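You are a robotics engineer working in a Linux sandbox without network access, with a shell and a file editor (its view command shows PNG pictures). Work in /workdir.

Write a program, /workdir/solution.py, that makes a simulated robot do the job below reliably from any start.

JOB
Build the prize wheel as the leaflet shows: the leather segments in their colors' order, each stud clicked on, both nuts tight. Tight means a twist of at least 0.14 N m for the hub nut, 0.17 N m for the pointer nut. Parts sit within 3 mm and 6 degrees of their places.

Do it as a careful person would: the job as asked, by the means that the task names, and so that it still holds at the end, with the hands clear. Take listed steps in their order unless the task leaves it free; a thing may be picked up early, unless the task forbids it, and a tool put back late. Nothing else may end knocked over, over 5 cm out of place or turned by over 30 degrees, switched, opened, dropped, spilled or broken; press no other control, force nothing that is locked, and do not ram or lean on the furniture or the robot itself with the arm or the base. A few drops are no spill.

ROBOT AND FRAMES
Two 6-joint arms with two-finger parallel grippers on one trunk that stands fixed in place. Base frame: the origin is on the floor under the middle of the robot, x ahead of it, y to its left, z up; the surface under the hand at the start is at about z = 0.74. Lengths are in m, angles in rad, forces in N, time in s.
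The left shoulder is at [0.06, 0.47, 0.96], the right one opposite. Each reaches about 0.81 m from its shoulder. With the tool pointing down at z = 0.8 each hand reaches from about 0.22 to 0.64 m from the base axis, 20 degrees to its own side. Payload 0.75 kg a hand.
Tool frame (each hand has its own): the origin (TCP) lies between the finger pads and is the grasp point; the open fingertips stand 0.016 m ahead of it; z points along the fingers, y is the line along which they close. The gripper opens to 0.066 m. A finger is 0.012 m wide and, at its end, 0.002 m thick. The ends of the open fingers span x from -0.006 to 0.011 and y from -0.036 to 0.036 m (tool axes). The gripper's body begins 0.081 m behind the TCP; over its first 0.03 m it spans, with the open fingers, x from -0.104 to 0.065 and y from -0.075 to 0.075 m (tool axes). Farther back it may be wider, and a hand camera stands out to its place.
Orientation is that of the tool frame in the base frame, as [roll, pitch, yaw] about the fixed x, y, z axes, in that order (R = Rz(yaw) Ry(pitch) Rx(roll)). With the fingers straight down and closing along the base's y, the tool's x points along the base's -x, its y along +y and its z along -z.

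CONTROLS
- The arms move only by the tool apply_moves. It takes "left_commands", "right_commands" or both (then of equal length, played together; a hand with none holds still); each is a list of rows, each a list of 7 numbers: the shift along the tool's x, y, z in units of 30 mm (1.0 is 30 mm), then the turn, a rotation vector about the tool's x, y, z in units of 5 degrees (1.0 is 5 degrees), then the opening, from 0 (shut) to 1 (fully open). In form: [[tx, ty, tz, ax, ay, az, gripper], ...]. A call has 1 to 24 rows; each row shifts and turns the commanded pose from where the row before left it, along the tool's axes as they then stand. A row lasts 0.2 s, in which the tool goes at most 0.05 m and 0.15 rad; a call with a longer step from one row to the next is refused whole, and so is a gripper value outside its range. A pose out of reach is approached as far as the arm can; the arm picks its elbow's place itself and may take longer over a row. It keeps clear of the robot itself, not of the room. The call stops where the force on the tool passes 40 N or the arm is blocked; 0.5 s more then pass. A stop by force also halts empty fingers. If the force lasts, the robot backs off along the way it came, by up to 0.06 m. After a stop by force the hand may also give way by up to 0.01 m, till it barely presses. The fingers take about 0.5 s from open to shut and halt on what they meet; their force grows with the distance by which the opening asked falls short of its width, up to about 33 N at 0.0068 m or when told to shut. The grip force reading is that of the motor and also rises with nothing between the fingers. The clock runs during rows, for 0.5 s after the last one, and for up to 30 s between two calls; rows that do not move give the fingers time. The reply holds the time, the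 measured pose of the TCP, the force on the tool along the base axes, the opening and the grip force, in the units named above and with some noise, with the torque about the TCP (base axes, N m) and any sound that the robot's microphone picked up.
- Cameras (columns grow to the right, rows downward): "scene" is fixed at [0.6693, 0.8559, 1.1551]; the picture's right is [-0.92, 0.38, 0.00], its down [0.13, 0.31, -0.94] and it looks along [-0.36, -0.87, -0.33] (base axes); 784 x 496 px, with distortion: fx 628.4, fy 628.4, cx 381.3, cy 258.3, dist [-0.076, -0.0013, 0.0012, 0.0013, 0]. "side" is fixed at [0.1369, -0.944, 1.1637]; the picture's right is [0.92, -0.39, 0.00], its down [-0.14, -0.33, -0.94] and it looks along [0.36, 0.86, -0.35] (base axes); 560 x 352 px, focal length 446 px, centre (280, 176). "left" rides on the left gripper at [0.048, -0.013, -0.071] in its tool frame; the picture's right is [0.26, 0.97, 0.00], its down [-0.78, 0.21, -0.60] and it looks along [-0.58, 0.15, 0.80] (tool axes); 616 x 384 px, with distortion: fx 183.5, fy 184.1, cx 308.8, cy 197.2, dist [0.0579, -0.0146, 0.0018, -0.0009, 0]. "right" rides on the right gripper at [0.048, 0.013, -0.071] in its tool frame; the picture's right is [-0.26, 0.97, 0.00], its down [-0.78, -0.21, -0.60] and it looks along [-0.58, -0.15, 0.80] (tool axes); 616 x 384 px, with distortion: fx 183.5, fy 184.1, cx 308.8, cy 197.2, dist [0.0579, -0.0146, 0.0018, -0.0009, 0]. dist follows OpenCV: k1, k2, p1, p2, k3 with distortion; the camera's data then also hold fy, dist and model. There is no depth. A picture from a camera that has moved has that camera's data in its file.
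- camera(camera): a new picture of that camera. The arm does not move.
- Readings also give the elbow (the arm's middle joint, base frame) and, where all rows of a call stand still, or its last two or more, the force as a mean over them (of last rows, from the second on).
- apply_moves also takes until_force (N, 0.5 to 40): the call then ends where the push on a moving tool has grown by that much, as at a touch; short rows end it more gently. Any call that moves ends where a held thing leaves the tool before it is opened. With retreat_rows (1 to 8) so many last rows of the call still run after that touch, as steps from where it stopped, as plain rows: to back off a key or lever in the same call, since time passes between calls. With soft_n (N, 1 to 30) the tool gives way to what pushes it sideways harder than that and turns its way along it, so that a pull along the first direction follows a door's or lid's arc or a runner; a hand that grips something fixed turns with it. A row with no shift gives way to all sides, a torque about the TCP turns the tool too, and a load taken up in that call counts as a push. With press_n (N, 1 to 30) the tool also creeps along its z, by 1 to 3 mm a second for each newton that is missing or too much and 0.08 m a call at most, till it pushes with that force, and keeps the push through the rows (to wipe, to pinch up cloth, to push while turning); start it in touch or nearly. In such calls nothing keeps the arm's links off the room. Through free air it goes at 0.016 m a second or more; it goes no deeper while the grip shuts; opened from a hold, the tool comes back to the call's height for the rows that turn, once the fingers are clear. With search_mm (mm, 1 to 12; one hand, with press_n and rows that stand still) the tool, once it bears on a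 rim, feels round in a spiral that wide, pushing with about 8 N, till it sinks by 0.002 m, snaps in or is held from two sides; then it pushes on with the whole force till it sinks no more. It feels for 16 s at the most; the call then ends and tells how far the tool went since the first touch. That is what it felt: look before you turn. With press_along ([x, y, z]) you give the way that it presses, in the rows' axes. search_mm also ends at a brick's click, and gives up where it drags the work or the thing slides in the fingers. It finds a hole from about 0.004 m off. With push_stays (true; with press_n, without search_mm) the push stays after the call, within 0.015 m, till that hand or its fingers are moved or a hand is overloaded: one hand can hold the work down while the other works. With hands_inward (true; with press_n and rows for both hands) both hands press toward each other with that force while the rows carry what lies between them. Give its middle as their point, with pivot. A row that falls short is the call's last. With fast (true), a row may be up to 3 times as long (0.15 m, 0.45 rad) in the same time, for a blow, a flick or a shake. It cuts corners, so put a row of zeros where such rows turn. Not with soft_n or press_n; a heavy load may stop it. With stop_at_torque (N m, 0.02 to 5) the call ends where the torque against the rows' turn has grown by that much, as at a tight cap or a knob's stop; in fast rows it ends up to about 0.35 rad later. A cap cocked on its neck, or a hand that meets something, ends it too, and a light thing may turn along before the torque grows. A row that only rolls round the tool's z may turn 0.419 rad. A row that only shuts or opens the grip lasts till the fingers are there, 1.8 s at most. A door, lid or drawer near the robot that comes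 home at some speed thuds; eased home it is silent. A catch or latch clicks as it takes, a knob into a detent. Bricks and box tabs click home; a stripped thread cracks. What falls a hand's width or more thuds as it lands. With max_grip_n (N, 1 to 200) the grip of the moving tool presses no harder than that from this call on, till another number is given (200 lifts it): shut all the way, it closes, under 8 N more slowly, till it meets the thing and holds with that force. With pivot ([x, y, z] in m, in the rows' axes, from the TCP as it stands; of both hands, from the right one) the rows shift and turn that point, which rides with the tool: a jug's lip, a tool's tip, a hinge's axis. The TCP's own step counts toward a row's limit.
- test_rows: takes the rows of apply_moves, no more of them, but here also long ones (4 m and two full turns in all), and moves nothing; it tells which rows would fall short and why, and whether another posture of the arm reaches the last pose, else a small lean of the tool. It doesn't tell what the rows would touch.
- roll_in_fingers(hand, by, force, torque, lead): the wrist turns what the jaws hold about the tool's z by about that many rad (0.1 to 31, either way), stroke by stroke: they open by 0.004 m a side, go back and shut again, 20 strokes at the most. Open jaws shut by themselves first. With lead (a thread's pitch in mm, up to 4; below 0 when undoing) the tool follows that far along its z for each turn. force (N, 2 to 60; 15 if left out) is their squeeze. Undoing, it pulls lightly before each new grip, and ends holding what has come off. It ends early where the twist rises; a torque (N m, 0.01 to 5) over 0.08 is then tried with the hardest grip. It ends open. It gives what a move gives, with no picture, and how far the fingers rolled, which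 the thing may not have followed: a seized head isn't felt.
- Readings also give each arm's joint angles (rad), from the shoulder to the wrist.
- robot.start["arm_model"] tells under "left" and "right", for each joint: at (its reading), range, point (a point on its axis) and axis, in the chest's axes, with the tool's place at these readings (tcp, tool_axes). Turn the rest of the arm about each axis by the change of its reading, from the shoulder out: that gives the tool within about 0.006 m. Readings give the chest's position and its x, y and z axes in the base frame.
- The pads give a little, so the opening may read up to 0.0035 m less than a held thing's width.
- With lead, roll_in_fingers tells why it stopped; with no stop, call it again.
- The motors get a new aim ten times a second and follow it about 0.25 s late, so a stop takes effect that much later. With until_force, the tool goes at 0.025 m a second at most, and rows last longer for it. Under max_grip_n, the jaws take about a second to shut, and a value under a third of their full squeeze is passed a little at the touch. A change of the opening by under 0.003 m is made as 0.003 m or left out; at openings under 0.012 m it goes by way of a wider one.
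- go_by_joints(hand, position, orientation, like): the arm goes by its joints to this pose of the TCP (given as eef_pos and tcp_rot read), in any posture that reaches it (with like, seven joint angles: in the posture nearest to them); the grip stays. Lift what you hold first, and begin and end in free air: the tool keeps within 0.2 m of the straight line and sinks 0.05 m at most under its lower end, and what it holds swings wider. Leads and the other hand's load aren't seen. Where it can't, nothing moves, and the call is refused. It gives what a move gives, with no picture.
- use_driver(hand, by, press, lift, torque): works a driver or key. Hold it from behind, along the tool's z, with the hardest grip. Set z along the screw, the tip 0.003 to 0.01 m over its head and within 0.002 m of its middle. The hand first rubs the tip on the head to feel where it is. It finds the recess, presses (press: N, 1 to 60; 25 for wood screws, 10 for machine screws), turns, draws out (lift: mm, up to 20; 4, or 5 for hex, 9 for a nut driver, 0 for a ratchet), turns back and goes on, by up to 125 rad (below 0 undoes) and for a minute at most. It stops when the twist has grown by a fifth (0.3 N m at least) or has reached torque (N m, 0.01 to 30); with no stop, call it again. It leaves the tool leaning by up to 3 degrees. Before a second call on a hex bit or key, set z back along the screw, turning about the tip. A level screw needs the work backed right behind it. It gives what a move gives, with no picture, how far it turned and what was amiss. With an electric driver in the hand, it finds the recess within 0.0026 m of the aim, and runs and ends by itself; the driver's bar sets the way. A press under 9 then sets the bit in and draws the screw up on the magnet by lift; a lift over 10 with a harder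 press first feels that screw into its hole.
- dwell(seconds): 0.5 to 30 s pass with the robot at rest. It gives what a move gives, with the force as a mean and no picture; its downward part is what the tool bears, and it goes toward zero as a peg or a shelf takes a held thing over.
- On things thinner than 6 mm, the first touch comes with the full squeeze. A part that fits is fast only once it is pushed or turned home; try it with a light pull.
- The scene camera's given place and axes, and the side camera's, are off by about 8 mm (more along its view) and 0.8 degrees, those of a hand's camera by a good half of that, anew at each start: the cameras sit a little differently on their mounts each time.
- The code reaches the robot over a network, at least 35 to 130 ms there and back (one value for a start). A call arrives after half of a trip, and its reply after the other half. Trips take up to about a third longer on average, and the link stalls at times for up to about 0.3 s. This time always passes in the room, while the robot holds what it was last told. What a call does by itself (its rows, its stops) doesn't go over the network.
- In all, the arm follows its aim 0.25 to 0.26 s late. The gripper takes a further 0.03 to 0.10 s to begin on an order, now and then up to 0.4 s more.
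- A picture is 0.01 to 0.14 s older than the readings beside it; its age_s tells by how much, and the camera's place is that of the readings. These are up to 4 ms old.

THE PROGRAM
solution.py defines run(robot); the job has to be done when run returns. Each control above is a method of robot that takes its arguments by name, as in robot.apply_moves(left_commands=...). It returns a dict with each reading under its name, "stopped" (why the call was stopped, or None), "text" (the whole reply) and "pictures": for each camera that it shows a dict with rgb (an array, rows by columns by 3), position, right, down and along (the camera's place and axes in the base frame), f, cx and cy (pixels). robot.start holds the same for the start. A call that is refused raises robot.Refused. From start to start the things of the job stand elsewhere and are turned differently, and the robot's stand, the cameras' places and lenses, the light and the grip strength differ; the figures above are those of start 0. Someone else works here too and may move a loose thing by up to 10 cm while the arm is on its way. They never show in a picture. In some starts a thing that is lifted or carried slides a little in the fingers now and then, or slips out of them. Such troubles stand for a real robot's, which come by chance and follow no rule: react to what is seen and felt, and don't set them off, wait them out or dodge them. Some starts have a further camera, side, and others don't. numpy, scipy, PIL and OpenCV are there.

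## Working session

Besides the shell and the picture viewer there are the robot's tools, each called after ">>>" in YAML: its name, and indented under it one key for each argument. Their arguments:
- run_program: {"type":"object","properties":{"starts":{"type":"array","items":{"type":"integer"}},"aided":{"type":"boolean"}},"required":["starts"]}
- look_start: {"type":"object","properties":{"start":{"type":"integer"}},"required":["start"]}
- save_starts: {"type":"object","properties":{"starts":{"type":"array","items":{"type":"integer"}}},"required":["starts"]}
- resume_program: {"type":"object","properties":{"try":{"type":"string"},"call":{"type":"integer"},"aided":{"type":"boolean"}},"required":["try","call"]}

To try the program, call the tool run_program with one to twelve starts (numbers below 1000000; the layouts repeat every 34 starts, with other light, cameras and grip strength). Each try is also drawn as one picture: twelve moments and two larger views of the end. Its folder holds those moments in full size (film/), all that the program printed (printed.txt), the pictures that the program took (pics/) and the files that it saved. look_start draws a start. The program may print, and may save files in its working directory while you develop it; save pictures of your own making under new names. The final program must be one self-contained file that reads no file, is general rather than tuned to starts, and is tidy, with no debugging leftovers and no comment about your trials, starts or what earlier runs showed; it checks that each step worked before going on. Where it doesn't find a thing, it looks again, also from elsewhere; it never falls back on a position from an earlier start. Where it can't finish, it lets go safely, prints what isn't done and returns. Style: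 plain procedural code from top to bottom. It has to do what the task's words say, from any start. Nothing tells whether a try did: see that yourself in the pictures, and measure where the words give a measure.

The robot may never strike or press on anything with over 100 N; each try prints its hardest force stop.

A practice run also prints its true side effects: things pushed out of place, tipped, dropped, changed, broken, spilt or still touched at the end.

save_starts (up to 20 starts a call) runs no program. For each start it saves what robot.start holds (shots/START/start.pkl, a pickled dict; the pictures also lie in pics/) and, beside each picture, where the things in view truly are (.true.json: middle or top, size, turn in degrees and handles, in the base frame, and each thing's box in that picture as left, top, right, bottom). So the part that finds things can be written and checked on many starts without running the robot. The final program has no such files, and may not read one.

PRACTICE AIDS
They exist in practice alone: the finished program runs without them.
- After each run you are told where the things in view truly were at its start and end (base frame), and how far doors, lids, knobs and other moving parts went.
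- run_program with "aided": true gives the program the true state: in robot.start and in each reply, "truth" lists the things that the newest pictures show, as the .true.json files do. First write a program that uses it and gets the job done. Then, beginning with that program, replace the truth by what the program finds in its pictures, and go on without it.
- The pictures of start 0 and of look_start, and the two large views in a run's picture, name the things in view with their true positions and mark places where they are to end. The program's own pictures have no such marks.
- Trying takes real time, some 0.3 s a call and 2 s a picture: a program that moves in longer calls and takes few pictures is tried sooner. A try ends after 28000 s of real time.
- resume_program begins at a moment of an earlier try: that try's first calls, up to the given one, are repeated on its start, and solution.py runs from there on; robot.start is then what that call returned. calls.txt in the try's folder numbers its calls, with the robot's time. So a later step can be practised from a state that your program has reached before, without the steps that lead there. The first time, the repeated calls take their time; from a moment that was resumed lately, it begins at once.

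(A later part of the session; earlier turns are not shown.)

```bash
cd /workdir; cat src/i_job.py hooks.py; cat t25.py
```

```text
# ---------------------------------------------------------------- the steps of the leaflet

# For each kind of part: what it sits on, its seat there, and how high over the seat it meets the pin's tip and
# can last be held up by missing the pin (mm).
SEATS = {'bush': ('plinth', (0, 0, 19.6), 66, 60), 'disc': ('plinth', (0, 0, 35.8), 50, 44),
         'segment': ('disc', (66.3, 0, 7.8), 22.2, 22.2), 'stud': ('disc', (66.3, 0, 21.8), 8.2, 8.2),
         'cover': ('plinth', (0, 0, 60), 25.5, 9.7), 'hub nut': ('plinth', (0, 0, 78.4), 7.1, 7.1),
         'post': ('plinth', (125.4, 0, 19.6), 76.4, 67.7), 'arrow': ('plinth', (125.4, 0, 79.6), 16.4, 7.7),
         'pointer nut': ('plinth', (125.4, 0, 89.6), 6.4, 6.4)}
NUT_TWISTS = {'hub nut': 0.14, 'pointer nut': 0.17}
PITCH, WRIST_END = 1 * MM, 2.6
PECKS = [(0, 0), (0, 0)] + [(size * np.cos(k * 2.4), size * np.sin(k * 2.4))
                            for k, size in enumerate(np.linspace(1, 2.8, 10) * MM)]


def mounted(kind):
    return [thing for thing in world.things.values() if thing.kind == kind and thing.mounted]


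def open_seats(name):
    """The poses on its base that a part may take."""
    kind = PARTS[name][0]
    seat = pose(np.array(SEATS[kind][1]) * MM)
    ring = [turned(np.eye(4), -k * 60 * DEG) @ seat for k in range(6)]
    if kind == 'segment' and name != SEGMENTS[0]:
        first = world.things[SEGMENTS[0]].local
        return [ring[(round(-heading(first[:3, 3]) / (60 * DEG)) + SEGMENTS.index(name)) % 6]]
    if kind in ('segment', 'stud'):
        return [seat for seat in ring if all(norm((seat - other.local)[:2, 3]) > 0.02 for other in mounted(kind))]
    return [turned(seat, np.pi if kind == 'arrow' else 0)]


def seat_options(name):
    """Where a part's seats are, or can be brought by turning the wheel."""
    base = world.things[SEATS[PARTS[name][0]][0]]
    options = [option(place(base) @ seat) for seat in open_seats(name)]
    for turn in np.arange(-180, 180, 15) * DEG if base.kind == 'disc' else ():
        options += [option(turned(place(base), turn) @ seat, 0.8 + 0.4 * abs(turn), turn) for seat in open_seats(name)
                    if 0 < abs(turn) < (61 if len(open_seats(name)) > 3 else 181) * DEG]
    return options


def fetch(name):
    """Gets a part into a hand with a grip that suits a seat: it is righted, slid or handed on as needed."""
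    kind, handed_on, turns = PARTS[name][0], False, 0
    for _ in range(10):
        thing = locate(name)
        if lean(place(thing)) > 30 * DEG:
            plan = plan_righting(thing)
            if plan is None:
                thing.sure = False
                raise Trouble(f'the {name} cannot be set upright')
            log('RIGHT', name, plan.hand.name, plan.cost, lean(plan.target) / DEG)
            take(thing, plan)
            put_down(plan.hand, plan.target)
            thing.sure = False
            continue
        options = seat_options(name)
        plan = plan_move(thing, options, 0 if kind in NUT_TWISTS else 60 if kind == 'disc' else 45)
        if plan and turns and plan.turn:
            plan = plan_move(thing, [choice for choice in options if not choice.turn]) or plan
        log('PLAN', name, plan and (plan.hand.name, plan.tilt, round(plan.turn / DEG), round(plan.cost, 2)))
        if plan is None or plan.cost > 4 and not handed_on and kind != 'disc':
            receiver = nearest_hand(place(world.things['plinth'])[:3, 3] if SEATS[kind][0] == 'disc'
                                    else options[0].frame[:3, 3])
            if span(receiver, middle(thing)) > EASY_SPAN + 0.01:
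                relay = plan_move(thing, free_places(thing, receiver, nearest_hand(middle(thing))))
                if relay and (plan is None or span(receiver, options[0].frame[:3, 3]) < 0.6):
                    log('RELAY', name, relay.hand.name, relay.tilt, relay.cost, relay.target[:3, 3])
                    take(thing, relay)
                    put_down(relay.hand, relay.target)
                    handed_on = True
                    continue
        if plan is None:
            slide(thing)
        elif plan.turn:
            turn_wheel(wheel_turn() + plan.turn, 7 * DEG)
            turns += 1
        else:
            take(thing, plan)
            return plan
    raise Trouble(f'the {name} cannot be picked up')


def stir(hand, tool, radius, push, twist=0.0):
    """Rubs the held part round a level spiral while bearing down."""
    point, path = carry(tool, PAD), []
    for step, size in enumerate(np.r_[np.linspace(0.4, 1, 12), 0]):
        shift = size * radius * spin(step * 60 * DEG * Z)[:, 0]
        path.append(joints_at(hand, pose(point + shift, spin(size * twist * np.sin(step) * Z)) @ pose(-point) @ tool))
    follow(hand, path, force=-push * Z)


def wind(hand, axis, end, step=0.12, **options):
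    """Turns the tool about an upright axis until its wrist stands at an angle, counted clockwise."""
    start, angle = place(hand), end - hand.side * hand.joints[5]
    turns = np.linspace(0, angle, int(abs(angle) / step) + 2)[1:]
    return follow(hand, [joints_at(hand, pose(axis, spin(-turn * Z)) @ pose(-axis) @ start) for turn in turns],
                  **options)


def catch_thread(hand, axis):
    """Gives the held nut its first turn. Tells whether it then withstands a light pull."""
    wind(hand, axis, WRIST_END, force=-3 * Z)
    low = place(hand)
    follow(hand, [hand.joints] * 2, force=3 * Z)
    log('pull', (place(hand) - low)[2, 3] * 1e3, force(hand))
    if (place(hand) - low)[2, 3] < 1.5 * MM:
        return True
    glide(hand, raised(low, 0.012))
    wind(hand, axis, -WRIST_END)
    return False


def thread_on(hand, target):
    """Lowers the held part over its pin. Gives its seat on the base."""
    thing = hand.held
    base, (tip, entry) = world.things[SEATS[thing.kind][0]], np.array(SEATS[thing.kind][2:]) * MM
    seat = min(open_seats(thing.name), key=lambda seat: norm((place(base) @ seat - target)[:3, 3]))
    twist = 4 * DEG if thing.kind in ('post', 'arrow') else 0.0
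    if thing.kind in NUT_TWISTS:
        target = turned(target, WRIST_END + hand.side * joints_at(hand, target @ inverse(thing.local))[5])

    def home():
        frame = same_turn(place(base) @ seat, target)
        if thing.shape.symmetry in (1, 4):
            turn = heading((inverse(place(base) @ seat) @ frame)[:3, 0])
            frame = turned(frame, -wrap(turn, 2 * np.pi / thing.shape.symmetry))
        return frame

    def goal(height, aside=(0, 0)):
        return pose([*aside, height]) @ home() @ inverse(thing.local)

    def height():
        return (place(thing) - home())[2, 3]

    def inspect():
        look(hand, thing, *wheel())
        check_hold(hand)
        if not reachable(hand, goal(0), 0.15):
            raise Trouble(f'the {thing.name} has slid in the fingers')

    off = lambda: np.r_[(place(thing) - home())[:3, 3] * 1e3, spin_vector((place(thing) @ inverse(home()))[:3, :3]) / DEG].round(1)
    travel(hand, over(hand, goal(tip), 0.035))
    unsettle(thing, 1.5)
    unsettle(base, 1)
    inspect()
    glide(hand, goal(tip + 0.012))
    for aside in PECKS:
        inspect()
        glide(hand, goal(tip + 0.004, aside), 0.01)
        settle(hand, goal(tip + 0.004, aside), 0.7 * MM, 3)
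        log('ready', off())
        glide(hand, goal(entry - 1.5 * MM, aside), 0.004, learn=0)
        log('touch', off())
        glide(hand, goal(entry - 2 * MM, aside), force=-3 * Z)
        log('bear', off(), force(hand))
        if thing.kind in NUT_TWISTS:
            if catch_thread(hand, place(thing)[:3, 3]):
                return seat
            continue
        for radius in (1.5 * MM, 3 * MM)[:1 + (base.kind != 'disc')]:
            if height() > entry - 3.5 * MM:
                stir(hand, goal(entry - 2 * MM, aside), radius, 3, twist)
                log('stir', off(), force(hand))
        if height() < entry - 3.5 * MM:
            break
        relax(hand)
        glide(hand, goal(tip + 0.012), 0.01)
        unsettle(thing, 0.7)
        unsettle(base, 1.5 if base.kind == 'disc' else 0.5)
    else:
        raise Trouble(f'the {thing.name} does not find its pin')
    for push in (2, 4, 7):
        glide(hand, goal(0), 0.008, force=-push * Z)
        log('lower', off(), force(hand))
        if height() > 1.5 * MM:
            stir(hand, goal(max(0, height() - 0.005)), 1.5 * MM, push, twist / 2)
            log('stir', off(), force(hand))
        if height() < 1.5 * MM:
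            break
    return seat


def twist_reading(hand):
    """The torque against a clockwise turn, with the wrist's friction in it."""
    return hand.reply[hand.name + '_wrist_torque'][2]


def regrip(hand, nut, wrist, squeeze):
    """Lets go of a nut on its thread, winds the wrist back to an angle and grips anew. Gives the wrist's friction."""
    relax(hand)
    set_grip(hand, approach_opening(nut))
    wind(hand, place(nut)[:3, 3], wrist)
    friction = -twist_reading(hand)
    unsettle(world.things['plinth'], 0.7)
    look(hand, *wheel(), nut)
    axes = tool_axes(heading(-place(hand)[:3, 0]))
    goal = pads_at(carry(place(nut), np.array(GRIPS[nut.kind][0]) * MM), axes, 0)
    settle(hand, goal, 0.8 * MM, 3)
    set_grip(hand, 0, squeeze)
    log('regrip', (nut.local[:3, 3] * 1e3).round(1), mmdeg(gap(goal, place(hand))), hand.opening, hand.reply[hand.name + '_grasp_force'], friction)
    if not grips(hand, nut):
        raise Trouble(f'the {nut.name} is not on its thread')
    return friction


def tighten(hand, nut, friction):
    """Turns a seated nut on in small steps. Tells whether it has taken its twist."""
    twists, wanted, start = [], NUT_TWISTS[nut.name], hand.side * hand.joints[5]
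    for step in range(1, 25):
        wind(hand, place(nut)[:3, 3], start + 0.03 * step, learn=0)
        twists.append(twist_reading(hand) - friction)
        if step > 1 and min(twists[-2:]) > 1.55 * wanted or step > 7 and max(twists[-4:]) < 0.4 * wanted:
            break
    log('tighten', np.round(twists, 2), hand.side * hand.joints[5] - start, hand.opening)
    return min(twists[-2:]) > 1.55 * wanted or np.median(twists[-8:]) > 1.15 * wanted


def screw_down(hand, nut):
    """Runs a nut down its thread stroke by stroke with a light grip, and tightens it."""
    seat, frictions = open_seats(nut.name)[0], []
    for _ in range(14):
        frictions.append(regrip(hand, nut, -WRIST_END, 13))
        stopped = wind(hand, place(nut)[:3, 3], WRIST_END, learn=0, stop_at_torque=0.06)
        turns = (hand.side * hand.joints[5] + WRIST_END) / (2 * np.pi)
        nut.local = raised(nut.local, -min(turns * PITCH, (nut.local - seat)[2, 3]))
        loosen(nut, [0, 0, 0.4 * MM, 0, 0, 0])
        log('stroke', stopped, '%.2f' % turns, nut.local[2, 3], twist_reading(hand), force(hand), hand.opening)
        if stopped or (nut.local - seat)[2, 3] < 0.2 * MM:
            frictions.append(regrip(hand, nut, -0.3, 200))
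            if tighten(hand, nut, np.median(frictions)):
                return
    raise Trouble(f'the {nut.name} does not get tight')


def click_on(stud):
    """Presses a stud home with the fingertips, ever harder till it is heard to click."""
    for _ in range(5):
        plan = plan_press(stud)
        if plan is None:
            break
        log('PRESS', stud.name, plan.hand.name, plan.turn / DEG, plan.cost)
        if plan.turn:
            turn_wheel(wheel_turn() + plan.turn, 10 * DEG)
            continue
        hand, before, clicks = plan.hand, place(stud), world.clicks
        hand.grip = PRESS_OPENING / FULL_OPENING
        travel(hand, over(hand, plan.frame, 0.03))
        unsettle(world.things['disc'], 1)
        look(hand, *wheel(), stud)
        tool = pose((place(stud) - before)[:3, 3]) @ plan.frame
        glide(hand, raised(tool, 5 * MM))
        settle(hand, raised(tool, 4 * MM), 0.7 * MM, 3)
        for push in (3, 12, 17, 22, 27):
            if world.clicks == clicks:
                follow(hand, [joints_at(hand, tool)] * 2, force=-push * Z)
                log('push', push, mmdeg(gap(tool, place(hand))), force(hand))
        follow(hand, [hand.joints], force=-2 * Z)
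        glide(hand, over(hand, place(hand), 0.03))
        if world.clicks > clicks:
            stud.clicked = True
            return
    raise Trouble(f'the {stud.name} was not heard to click')


def leave_seated(hand, seat):
    """Lets go of the held part on its seat and checks that it stays there."""
    thing, hand.held = hand.held, None
    base = world.things[SEATS[thing.kind][0]]
    hang(thing, base)
    open_and_back_off(hand, thing)
    thing.local = same_turn(seat, thing.local)
    forget(thing, [1 * MM, 1 * MM, 2 * MM, 0.02, 0.02, 0.05])
    thing.mounted = True
    unsettle(world.things['disc'], 3 * world.things['disc'].mounted)
    look(hand, *dict.fromkeys(wheel() + [thing]))
    log('LEFT', thing.name, mmdeg(gap(same_turn(seat, thing.local), thing.local)), truth_near(thing))
    thing.local = same_turn(seat, thing.local)
    forget(thing, [0.3 * MM, 0.3 * MM, 0.3 * MM, 0.003, 0.003, 0.02])


def recover():
    """Frees both hands after a mishap."""
    for hand in world.hands.values():
        thing = hand.held
        if thing and grips(hand, thing):
            relax(hand)
            glide(hand, aloft(hand, place(hand)), 0.01)
            places = free_places(thing, hand, hand)
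            tools = [option(turned(end.frame, k * 30 * DEG) @ inverse(thing.local), end.cost)
                     for end in places for k in range(12)]
            end = cheapest(hand, tools, release_opening(thing), thing, np.inf)
            if end:
                put_down(hand, end.frame @ thing.local)
        if hand.held:
            hang(thing, None)
            hand.held, thing.sure = None, False
        if hand.grip == 0:
            set_grip(hand, min(hand.opening + 0.01, FULL_OPENING))


def finish(hand, seat):
    thing = hand.held
    if thing.kind in NUT_TWISTS:
        mark(thing.name + '_on')
        hang(thing, world.things['plinth'])
        thing.local = raised(same_turn(seat, thing.local), (thing.local - seat)[2, 3])
        forget(thing, [0.3 * MM, 0.3 * MM, 1 * MM, 0.003, 0.003, 0.02])
        hand.held, thing.mounted = None, True
        screw_down(hand, thing)
        hand.held = thing
    leave_seated(hand, seat)


def mount(name):
    for _ in range(5):
        try:
            plan = fetch(name)
            mark(name + '_held')
            clicks = world.clicks
            finish(plan.hand, thread_on(plan.hand, plan.target))
            world.things[name].clicked = world.clicks > clicks
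            mark(name)
            return
        except Trouble as trouble:
            log('TROUBLE', trouble)
            recover()
    raise Trouble(f'the {name} could not be mounted')


def near_both_arms(spindle, _):
    return sum((span(hand, spindle) - limit).clip(0) / 0.02 for hand, limit in zip(world.hands.values(), (0.66, 0.62)))


def under_right_arm(spindle, pin):
    right = world.hands['right']
    handover = np.array([0.35, 0, MAT])
    return ((span(right, spindle) - EASY_SPAN + 0.01).clip(0) + (span(right, pin) - EASY_SPAN + 0.005).clip(0)
            + (0.15 - norm(spindle - handover)).clip(0) / 2 + (0.08 - norm(pin - handover)).clip(0) / 2) / 0.01


# ================= development hooks
import os, sys, pickle, types, time as _time, traceback
np.set_printoptions(precision=3, suppress=True, linewidth=200)
cv2.setNumThreads(1)
_m = types.ModuleType('rec'); _m.Record = Record; Record.__module__ = 'rec'; sys.modules['rec'] = _m
D = Record(calls=0, pics=0, truth={}, t=0.0, t0=_time.time(), f=None)
def log(*a):
    D.f.write('[%d %.0f] ' % (D.calls, D.t) + ' '.join(str(x) for x in a) + '\n'); D.f.flush()
class _P(pickle.Pickler):
    def persistent_id(self, o):
        if isinstance(o, Proxy): return 'robot'
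        if isinstance(o, Record) and hasattr(o, 'hulls'):
            return next((k for k, s in SHAPES.items() if s is o), None)
        if isinstance(o, dict) and 'text' in o and 'stopped' in o: return 'none'
class _U(pickle.Unpickler):
    def persistent_load(self, k): return D.robot if k == 'robot' else SHAPES.get(k)
def save_state(name, extra=None):
    with open(name, 'wb') as f: _P(f).dump((vars(world), extra, D.calls))
def load_state(name):
    w, extra, D.base = _U(open(name, 'rb')).load(); vars(world).clear(); vars(world).update(w); return extra
class Proxy:
    def __init__(self, r): self.r = r; self.start = r.start; self.Refused = r.Refused
    def __getattr__(self, n):
        def f(**k):
            r = getattr(self.r, n)(**k); D.calls += 1; D.t = r.get('time', D.t)
            if r.get('truth'): D.truth = r['truth']
            if n == 'camera': D.picture = r['pictures'][k['camera']]
            elif n != 'test_rows':
                odd = [l for l in r['text'].split('\n') if not l.startswith(('time', 'left_', 'right_', 'chest', 'left joints', 'right joints'))]
                if odd or r['stopped']: log('   REPLY', n, {a: b for a, b in k.items() if 'commands' not in a and a != 'press_along'}, odd)
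            return r
        return f
_snap = snap
def snap(hand):
    v = _snap(hand); D.pics += 1
    save_state('snap%03d.pkl' % D.pics, (hand.name, D.picture, D.truth)); return v
_drive = drive; D.drives = []
def drive(hand, path, **o):
    before = hand.command.copy(), hand.joints.copy(); ok = _drive(hand, path, **o)
    D.drives.append((D.calls, hand.name, np.r_[force(hand), hand.reply[hand.name + '_wrist_torque']], hand.held and hand.held.kind, before, np.array(path), hand.joints.copy(), hand.slack.copy())); return ok
def force(hand): return np.array(hand.reply[hand.name + '_ft_force'])
def mmdeg(g): return (g * np.r_[[1e3] * 3, [1 / DEG] * 3]).round(1)
def mark(name):
    save_state('st_%s.pkl' % name); log('STATE', name, 'call', D.calls)
def truth_line(names=None):
    out = []
    for t in D.truth:
        w = t['name'].split(); n = w[0] if 'segment' in w else w[-1]
        if names is None or n in names: out.append('%s %s y%d t%d z%s' % (n, t['centre'], t['yaw'], t['tilt'], t['foot_top_z'][0]))
    return '; '.join(out)
def truth_near(thing):
    c = [(norm(middle(thing) - t['centre']), t) for t in D.truth if thing.name.split()[0] in t['name'].split() or thing.name == 'plinth']
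    if not c: return 'T:none'
    d, t = min(c, key=lambda x: x[0])
    return 'T:far' if d > 0.03 else 'T:%s y%d t%d z%s' % (((t['centre'] - middle(thing)) * 1e3).round(0), t['yaw'], t['tilt'], t['foot_top_z'])
_run = globals().get('run')
def run(robot):
    D.robot = Proxy(robot); D.f = open('log.txt', 'w')
    try:
        experiment(D.robot)
    except Exception:
        log(traceback.format_exc()); print(traceback.format_exc()[-120:])
    pickle.dump(D.drives, open('drives.pkl', 'wb')); save_state('st_end.pkl')
    log('END', D.pics, 'pics', '%.0f s real' % (_time.time() - D.t0)); print('calls', D.calls, 'pics', D.pics, 'real %.0f' % (_time.time() - D.t0))
from dev import *
import io,time
for s in RUNS25:
    views,low,close,studs,shift=load25(s);T=world.things;D.f=io.StringIO()
    if s==157: T['mat'].local[1,3]=0.041
    for t in [x for x in STUDS if x in T]+['bush','disc']: T[t].local=pose([0,0,-5])
    line=[]
    for t,p,vs in close:
        vs[0].hand.reply=START0
        if not match_part('stud 1',vs,p): continue
        st=T['stud 1'];t0=time.time()
        if lean(place(st))>30*DEG:
            pl=plan_righting(st);line.append('R%.0f: %s %.0fs'%(lean(place(st))/DEG,pl and '%.1f>%.0f'%(pl.cost,lean(pl.target)/DEG),time.time()-t0))
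        else:
            pl=plan_move(st,[option(pose([0.4,0.1,0.81]))]);line.append('U: %s'%(pl and '%.1f t%d'%(pl.cost,pl.tilt)))
        st.local=pose([0,0,-5])
    print(s,' | '.join(line))
```

```bash
cd /workdir; cat src/c_edges.py src/d_search.py
```

```text
# ---------------------------------------------------------------- fitting shapes to pictures

def make_view(hand, picture):
    """A picture without its distortion, with the arm's state when it was taken."""
    lens = np.array([[picture['f'], 0, picture['cx']], [0, picture.get('fy', picture['f']), picture['cy']], [0, 0, 1]])
    maps = cv2.initUndistortRectifyMap(lens, np.asarray(picture.get('dist', np.zeros(5)), float), None, lens,
                                       picture['rgb'].shape[1::-1], cv2.CV_32FC1)
    rgb = cv2.remap(picture['rgb'].astype(np.float32), *maps, cv2.INTER_CUBIC, borderMode=cv2.BORDER_REPLICATE)
    inside = cv2.remap(np.ones(rgb.shape[:2], np.uint8), *maps, cv2.INTER_NEAREST)
    tool = inverse(hand.shoulder) @ camera_reading(picture) @ inverse(hand.mount)
    return Record(hand=hand, joints=joints_for(hand.side, tool), opening=hand.opening, lens=lens,
                  rgb=cv2.GaussianBlur(rgb, (0, 0), 0.5), inside=cv2.erode(inside, np.ones((5, 5)), borderValue=0) > 0,
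                  colours=None)


def enter(view):
    """Puts the arm of the estimate where it was for a view."""
    set_joints(view.hand, view.joints)
    view.hand.opening = view.opening


def project(view, points):
    """The pixels of points that are given in the camera's axes."""
    return (points / np.maximum(points[..., 2:], 1e-3)) @ view.lens[:2].T


def finger_frames(tool, opening):
    return [tool @ pose(side * opening / 2 * Y, np.diag([1, side, 1])) for side in (1, -1)]


def blockers(view, skip=()):
    """The fingers and all known things, as shapes and frames in the camera's axes."""
    to_camera = inverse(place(view.hand.camera))
    found = [(FINGER, frame) for frame in finger_frames(inverse(view.hand.camera.local), view.opening)]
    return found + [(thing.shape, to_camera @ place(thing)) for thing in world.things.values() if thing not in skip]


def near_rays(eye, rays, ball):
    along = np.clip(rays @ (ball.middle - eye) / np.square(rays).sum(1), 0, 1)
    return norm(eye + along[:, None] * rays - ball.middle) < ball.radius + 3 * MM


def hidden(points, bodies, margin):
    """Which points the bodies, grown by a margin, hide from the camera."""
    result = np.zeros(len(points), bool)
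    for shape, frame in bodies:
        eye, rays = -frame[:3, 3] @ frame[:3, :3], points @ frame[:3, :3]
        if not near_rays(eye, rays, shape).any():
            continue
        for hull in shape.hulls:
            near = near_rays(eye, rays, hull)
            slope = rays[near] @ hull.planes[:, :3].T + 1e-12
            reach = (margin - hull.planes[:, 3] - hull.planes[:, :3] @ eye) / slope
            result[near] |= np.where(slope < 0, reach, 0).max(1) < np.where(slope > 0, reach, 1).min(1).clip(max=0.995)
    return result


def visible_edges(view, shape, frame, others):
    """Points along the edges of a shape that the view shows, and the edges' directions."""
    eye = -frame[:3, 3] @ frame[:3, :3]
    facing = np.einsum('ej,ekj->ek', eye - shape.ends[:, 0], shape.normals) > 0
    ends = shape.ends[(facing[:, 0] != facing[:, 1]) | (facing[:, 0] & shape.sharp)]
    span = ends[:, 1] - ends[:, 0]
    lengths = norm(np.cross(span, ends[:, 0] - eye)) / norm(ends - eye).prod(1) * view.lens[0, 0]
    totals = np.cumsum(lengths)
    stations = np.arange(0.5, totals[-1], max(1.5, totals[-1] / 600))
    edge = np.searchsorted(totals, stations)
    points = ends[edge, 1] - span[edge] * ((totals[edge] - stations) / lengths[edge])[:, None]
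    seen = carry(frame, points)
    column, row = np.clip(project(view, seen).round(), 0, np.array(view.inside.shape[::-1]) - 1).astype(int).T
    keep = view.inside[row, column] & (seen[:, 2] > 0.02)
    own = ~hidden(seen, [(shape, frame)], -0.15 * MM)
    keep &= own
    keep[keep] = ~hidden(seen[keep], others, 0.0)
    return points[keep], span[edge][keep], keep.sum() / max(own.sum(), 1)


def find_edges(view, pixels, across, reach):
    """How far along `across` the picture has an edge near each pixel, and how strong it is."""
    steps = np.arange(-reach - 1, reach + 1.01, 0.5)
    line = pixels[:, None] + steps[:, None] * across[:, None]
    along = (across @ [[0, 1], [-1, 0]])[:, None]
    profile = sum(cv2.remap(view.rgb, (line + shift * along).astype(np.float32), None, cv2.INTER_CUBIC,
                            borderMode=cv2.BORDER_REPLICATE) for shift in (-0.8, 0, 0.8)) / 3
    slope = norm(profile[:, 2:] - profile[:, :-2])
    before, here, after = slope[:, :-2], slope[:, 1:-1], slope[:, 2:]
    merit = ((here >= before) & (here > after)) * np.minimum(here, 40) * np.exp(-1.5 * (steps[2:-2] / reach) ** 2)
    best = np.arange(len(pixels)), merit.argmax(1)
    bend = np.minimum(before[best] - 2 * here[best] + after[best], -1e-6)
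    offset = np.clip(0.25 * (before[best] - after[best]) / bend, -0.5, 0.5)
    return steps[2:-2][best[1]] + offset, here[best] * (merit[best] > 0)


def edge_rows(view, frame, points, spans):
    """The pixels of edge points, the directions across the edges, and how far nudges move them that way."""
    seen = carry(frame, points)
    pixels = project(view, seen)
    tangents = project(view, carry(frame, points + 1e-3 * spans)) - pixels
    across = tangents @ [[0, 1], [-1, 0]] / (norm(tangents)[:, None] + 1e-12)
    pull = (across @ view.lens[:2] - (across * pixels).sum(1)[:, None] * Z) / seen[:, 2:] @ frame[:3, :3]
    return pixels, across, np.c_[pull, np.cross(points, pull)]


def fit_shape(view, shape, frame, expected, doubt, others, reaches):
    """Moves a shape, given in the camera's axes, onto the picture's edges; doubt is expected's covariance."""
    stiffness = np.linalg.inv(doubt + 1e-12 * np.eye(6))
    for reach in reaches:
        points, spans, shown = visible_edges(view, shape, frame, others)
        if len(points) < 10:
            return None
        pixels, across, rows = edge_rows(view, frame, points, spans)
        offsets, strengths = find_edges(view, pixels, across, reach)
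        step = np.zeros(6)
        for _ in range(4):
            weights = np.minimum(strengths / 20, 1) ** 2 / (1 + ((offsets - rows @ step) / (0.35 * reach)) ** 2)
            weights *= 1 / (0.3 * reach) ** 2 / (3 + len(points) / 40)
            step = np.linalg.solve(rows.T @ (rows * weights[:, None]) + stiffness,
                                   rows.T @ (weights * offsets) + stiffness @ gap(frame, expected))
        frame, offsets = nudge(frame, step), offsets - rows @ step
    packed = np.linalg.qr(np.c_[rows, offsets] * np.sqrt(weights)[:, None], mode='r')[:6]
    score = np.mean(np.minimum(strengths / 12, 1) / (1 + (offsets / 0.8) ** 4))
    return Record(frame=frame, rows=packed[:, :6], misses=packed[:, 6], score=score, shown=shown, count=len(points))


def absorb(view, thing, sighting):
    """Lets the filter learn from a fitted shape, unless it contradicts what is known."""
    camera = view.hand.camera
    expected = inverse(place(camera)) @ place(thing)
    period = 2 * np.pi / thing.shape.symmetry if thing.shape.symmetry else 1e-3
    turn = pose(rotation=spin(round(heading((inverse(sighting.frame) @ expected)[:, 0]) / period) * period * Z))
    rows = sighting.rows @ adjoint(turn) @ relative_sway(thing, camera)
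    misses = sighting.misses - sighting.rows @ adjoint(turn) @ gap(sighting.frame @ turn, expected)
    surprise = misses @ np.linalg.solve(rows @ world.covariance @ rows.T + np.eye(6), misses)
    if surprise < 60:
        correct(rows, misses)
    return surprise < 60


def track(view, thing):
    """Fits a known thing where it is expected. Tells whether the view bears it out, or None if it can't tell."""
    riders = [other for other in world.things.values() if other.parent is thing and thing.kind == 'disc']
    shape = thing.shape
    if riders:
        shape = solid([hull.points / MM for hull in shape.hulls]
                      + [carry(rider.local, rider.shape.points) / MM for rider in riders])
    expected = inverse(place(view.hand.camera)) @ place(thing)
    rows = relative_sway(thing, view.hand.camera)
    doubt = rows @ world.covariance @ rows.T
    others = blockers(view, [thing] + riders)
    points, spans, shown = visible_edges(view, shape, expected, others)
    if len(points) < 15 or shown < 0.3 and len(points) < 80:
        return None
    sizes, axes = np.linalg.eigh(doubt)
    root = axes * np.sqrt(sizes.clip(0))
    effects = edge_rows(view, expected, points, spans)[2] @ root
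    ways = np.linalg.svd(effects, full_matrices=False)[2]
    moves = np.percentile(abs(effects @ ways.T), 90, axis=0)
    reaches = [reach for reach in (9, 6, 4) if reach < 2.5 * norm(moves)] + [3, 2, 1.5]
    starts = [nudge(expected, root @ way * side * pixels / move) for pixels in (7, 14, 21, 28) for side in (1, -1)
              for way, move in zip(ways[:3], moves) if pixels < 2.2 * move]
    best = None
    for start in [expected] + starts[:12]:
        fit = fit_shape(view, shape, start, expected, doubt, others, reaches)
        if fit and (best is None or fit.score > best.score):
            best = fit
        if best and best.score > 0.85:
            break
    thing.score = best.score if best else 0.0
    return bool(thing.score > (0.45 if riders or thing.kind == 'stud' else 0.55) and absorb(view, thing, best))


# ---------------------------------------------------------------- finding parts by their colour

# Brightness, red over green and green over blue, as logarithms relative to the mat: mean and Cholesky factor.
COLOURS = {
    'mat': ((-0.01, 0.00, 0.00), (0.097, -0.001, 0.015, 0.001, -0.001, 0.015)),
    'wood': ((0.03, 0.29, 0.48), (0.171, -0.032, 0.035, -0.047, 0.049, 0.054)),
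    'slate': ((-0.57, -0.04, 0.04), (0.362, 0.035, 0.033, 0.023, -0.001, 0.021)),
    'brown': ((-0.51, 0.39, 0.41), (0.318, -0.008, 0.070, -0.002, 0.106, 0.058)),
    'silver': ((-0.01, 0.09, 0.07), (0.482, -0.006, 0.068, 0.028, 0.027, 0.033)),
    'brass': ((-0.54, 0.29, 0.59), (0.416, -0.052, 0.126, -0.100, 0.247, 0.101)),
    'orange': ((-0.33, 0.73, 0.57), (0.383, -0.065, 0.113, -0.042, 0.174, 0.087)),
    'red': ((-0.72, 1.09, 0.12), (0.390, -0.131, 0.205, 0.019, 0.021, 0.036)),
    'green': ((-0.64, -0.38, 0.45), (0.387, 0.083, 0.103, -0.031, -0.071, 0.041)),
    'black': ((-1.10, 0.14, 0.08), (0.442, 0.003, 0.045, 0.027, 0.021, 0.036)),
    'yellow': ((-0.40, 0.36, 1.24), (0.294, -0.013, 0.028, -0.130, 0.173, 0.203)),
    'blue': ((-0.53, -0.23, -0.34), (0.341, 0.064, 0.088, 0.043, 0.066, 0.034)),
    'cream': ((0.16, 0.17, 0.28), (0.311, -0.008, 0.036, -0.001, 0.017, 0.025)),
}


def tones_of(view):
    return np.log(cv2.GaussianBlur(view.rgb, (0, 0), 0.6).clip(0) + 8) @ np.float32(
        [[1 / 3, 1, 0], [1 / 3, -1, 1], [1 / 3, 0, -1]])


def mat_tone(tones, rough):
    """The mat's colour among some pixels, of which the darker ones show shadows or the plinth."""
    alike = tones[(abs(tones - rough) < [0.5, 0.05, 0.05]).all(-1)]
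    if len(alike) < 1500:
        return rough
    return np.median(alike[alike[:, 0] > np.percentile(alike[:, 0], 80) - 0.2], 0)


def learn_cast(views):
    """Learns how the mat looks to a camera from the middle of the work area."""
    tones, grid = [], np.dstack(np.meshgrid(np.arange(330, 580, 3), np.arange(-250, 250, 3), [MAT / MM])) * MM
    for view in views:
        enter(view)
        seen = carry(inverse(place(view.hand.camera)), grid)
        pixels = project(view, seen).astype(np.float32)
        shown = cv2.remap(open_pixels(view, blockers(view), 9), pixels, None, cv2.INTER_NEAREST) > 0
        tones.append(cv2.remap(tones_of(view), pixels, None, cv2.INTER_NEAREST)[shown & (seen[..., 2] > 0.02)])
    tones = np.vstack(tones)
    views[0].hand.mat_tone = mat_tone(tones, np.median(tones[tones[:, 0] > np.median(tones[:, 0])], 0))


def colour_map(view):
    """The name of each pixel's colour."""
    if view.colours is None:
        tones = tones_of(view)
        tones -= mat_tone(tones[view.inside], view.hand.mat_tone)
        glaring = view.rgb[..., 0] > 245
        tones[glaring, 0] = 0.2
        tones[glaring, 1] = np.maximum(tones[glaring, 1], 0.6 * tones[glaring, 2])
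        costs = []
        for mean, spread in COLOURS.values():
            factor = np.zeros((3, 3), np.float32)
            factor[np.tril_indices(3)] = spread
            scaled = (tones - np.float32(mean)) @ np.linalg.inv(factor).T
            costs.append(np.einsum('ijk,ijk->ij', scaled, scaled) / 2 + np.log(factor.diagonal()).sum())
        view.colours = np.argmin(costs, 0).astype(np.uint8)
    return view.colours


def paint(view, shape, frame, canvas, corner=(0, 0)):
    """Fills a shape's silhouette into a part of the picture."""
    for hull in shape.hulls:
        seen = carry(frame, hull.points)
        if seen[:, 2].max() > 0.01:
            pixels = (project(view, seen) - corner).clip(-8000, 8000)
            cv2.fillConvexPoly(canvas, cv2.convexHull((pixels * 4).astype(np.int32)), 1, cv2.LINE_8, 2)
    return canvas


def spot(view, pixels, height):
    """Where the rays of pixels meet a level plane, and how deep in the picture that is."""
    camera = place(view.hand.camera)
    rays = (pixels - view.lens[:2, 2]) / view.lens.diagonal()[:2] @ camera[:3, :2].T + camera[:3, 2]
    depth = (height - camera[2, 3]) / np.minimum(rays[..., 2], -1e-3)
    return camera[:3, 3] + depth[..., None] * rays, depth


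def pixel_grid(view):
    return np.dstack(np.indices(view.inside.shape, np.float32)[::-1])


def disk(size):
    return cv2.getStructuringElement(cv2.MORPH_ELLIPSE, (size, size))


def open_pixels(view, bodies, margin):
    """The mask of the pixels that none of the bodies covers."""
    taken = (~view.inside).astype(np.uint8)
    for body in bodies:
        paint(view, *body, taken)
    return 1 - cv2.dilate(taken, disk(margin))


def on_mat(points, margin=0.0):
    """Whether points lie over the mat, at least a margin inside its edge."""
    return (abs(carry(inverse(place(world.things['mat'])), points)[..., :2]) < MAT_SIZE / 2 - margin).all(-1)


def floor_height(point):
    return MAT if 'mat' not in world.things or on_mat(point) else TABLE


def in_work_area(points):
    """Leaves out the floor beyond the table and the leaflet."""
    inside = (points[..., 0] > 0.17) & (points[..., 0] < 0.82) & (abs(points[..., 1]) < 0.78)
    if 'mat' in world.things:
        offset = points - place(world.things['mat'])[:3, 3]
        inside &= (offset[..., 0] < MAT_SIZE[0] / 2 + 0.015) | (abs(offset[..., 1]) > 0.25)
        inside &= (offset[..., 0] > -MAT_SIZE[0] / 2 - 0.05) & (abs(offset[..., 1]) < 0.58)
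    return inside


def stances(kind, tumbled):
    """The ways in which a part may rest, as rotations."""
    symmetry = SHAPES[kind].symmetry
    yaws = np.arange(0, 360 / symmetry, 15) * DEG if symmetry else [0]
    found = [spin(yaw * Z) for yaw in yaws]
    if tumbled and kind in ('bush', 'post', 'hub nut'):
        found += [spin(yaw * Z) @ spin(90 * DEG * Y) for yaw in np.arange(0, 360, 22.5) * DEG]
    if tumbled and kind == 'hub nut':
        found.append(spin(np.pi * X))
    return found


def rested(shape, rotation, point):
    """The pose of a shape that lies with its middle over a point."""
    position = point - rotation @ shape.middle
    position[2] = floor_height(point) - (shape.points @ rotation[2]).min()
    return pose(position, rotation)


def resting_doubt(shape, frame, shift=0.03, turn=0.4):
    """The covariance of a part's pose that its resting on the mat or the table leaves."""
    outline = carry(frame, shape.points)
    if 'mat' not in world.things:
        height, tilt = 5 * MM, 0.03
    elif on_mat(carry(frame, shape.middle), 6 * MM) or not on_mat(outline, -4 * MM).any():
        height, tilt = 0.3 * MM, 0.003
    else:
        height, tilt = 6 * MM, 0.15
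    if abs(wrap(lean(frame), 90 * DEG)) > 5 * DEG:
        tilt = 0.15
    axes = adjoint(inverse(frame) @ pose(carry(frame, shape.middle)))
    return axes @ np.diag(np.square([shift, shift, height, tilt, tilt, turn])) @ axes.T


def cover_blob(view, shape, rotation, point, blob, free, corner):
    """Slides a shape's silhouette onto a patch of colour. Gives how well they agree, and the pose."""
    to_camera = inverse(place(view.hand.camera))
    for _ in range(4):
        frame = rested(shape, rotation, point)
        full = paint(view, shape, to_camera @ frame, np.zeros_like(blob), corner)
        size = 2 * int(2 + 0.15 * np.sqrt(np.count_nonzero(full))) + 1
        near = cv2.dilate(full, np.ones((size, size))) & blob
        own, other = cv2.moments(full & free), cv2.moments(near)
        if min(own['m00'], other['m00']) < 12:
            return 0.0, frame
        centres = np.array([[m['m10'] / m['m00'], m['m01'] / m['m00']] for m in (own, other)]) + corner
        point = point + np.diff(spot(view, centres, carry(frame, shape.middle)[2])[0], axis=0)[0]
    shared = np.count_nonzero(full & near)
    return shared / (own['m00'] + other['m00'] - shared), frame


def search(view, kind, colour, skip=(), tumbled=False, around=None):
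    """The sightings of a kind of part that the view holds, apart from things that are known."""
    shape, camera = SHAPES[kind], place(view.hand.camera)
    others = blockers(view, list(skip) + [world.things.get('mat')])
    free = open_pixels(view, others, 3)
    ground, depth = spot(view, pixel_grid(view), MAT + shape.height / 2)
    blob = (colour_map(view) == list(COLOURS).index(colour)).astype(np.uint8)
    blob = cv2.morphologyEx(cv2.morphologyEx(blob, cv2.MORPH_OPEN, np.ones((2, 2))), cv2.MORPH_CLOSE, disk(5)) & free
    scale = view.lens[0, 0] / depth
    thickness = cv2.distanceTransform(blob, cv2.DIST_L2, 5) / scale
    cores = (thickness > 0.28 * np.ptp(shape.points, axis=0)[:2].min()) & in_work_area(ground)
    cores &= norm(ground - camera[:3, 3]) < 1.7 * (camera[2, 3] - MAT)
    if around is not None:
        cores &= norm(ground[..., :2] - around[0][:2]) < around[1]
    count, labels, stats, _ = cv2.connectedComponentsWithStats(cores.astype(np.uint8))
    found = []
    for label in range(1, count):
        left, top, wide, high, _ = stats[label]
        rows, columns = np.nonzero(labels[top:top + high, left:left + wide] == label)
        deepest = thickness[top + rows, left + columns].argmax()
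        row, column = top + rows[deepest], left + columns[deepest]
        if thickness[row, column] > 1.5 * shape.radius:
            continue
        span = int(3 * shape.radius * scale[row, column])
        corner = np.maximum([column - span, row - span], 0)
        window = np.s_[corner[1]:row + span, corner[0]:column + span]
        covers = [cover_blob(view, shape, rotation, ground[row, column], blob[window], free[window], corner)
                  for rotation in stances(kind, tumbled)]
        for overlap, frame in sorted(covers, key=lambda cover: -cover[0])[:4]:
            if overlap > 0.5:
                start, resting = inverse(camera) @ frame, resting_doubt(shape, frame)
                rows = adjoint(inverse(frame)) @ sway(view.hand.camera)
                reaches = [r for r in (12, 9, 6, 4) if r < 0.3 * shape.radius * scale[row, column]] + [3, 2, 2, 1.5]
                fit = fit_shape(view, shape, start, start, resting + rows @ world.covariance @ rows.T, others, reaches)
                if fit and fit.shown > 0.4:
                    fit.view, fit.overlap, fit.rest, fit.label = view, overlap, frame, label
                    fit.point = carry(camera @ fit.frame, shape.middle)
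                    fit.merit = fit.score + 0.5 * overlap + 0.2 * fit.shown
                    found.append(fit)
    return sorted(found, key=lambda fit: -fit.merit)
```

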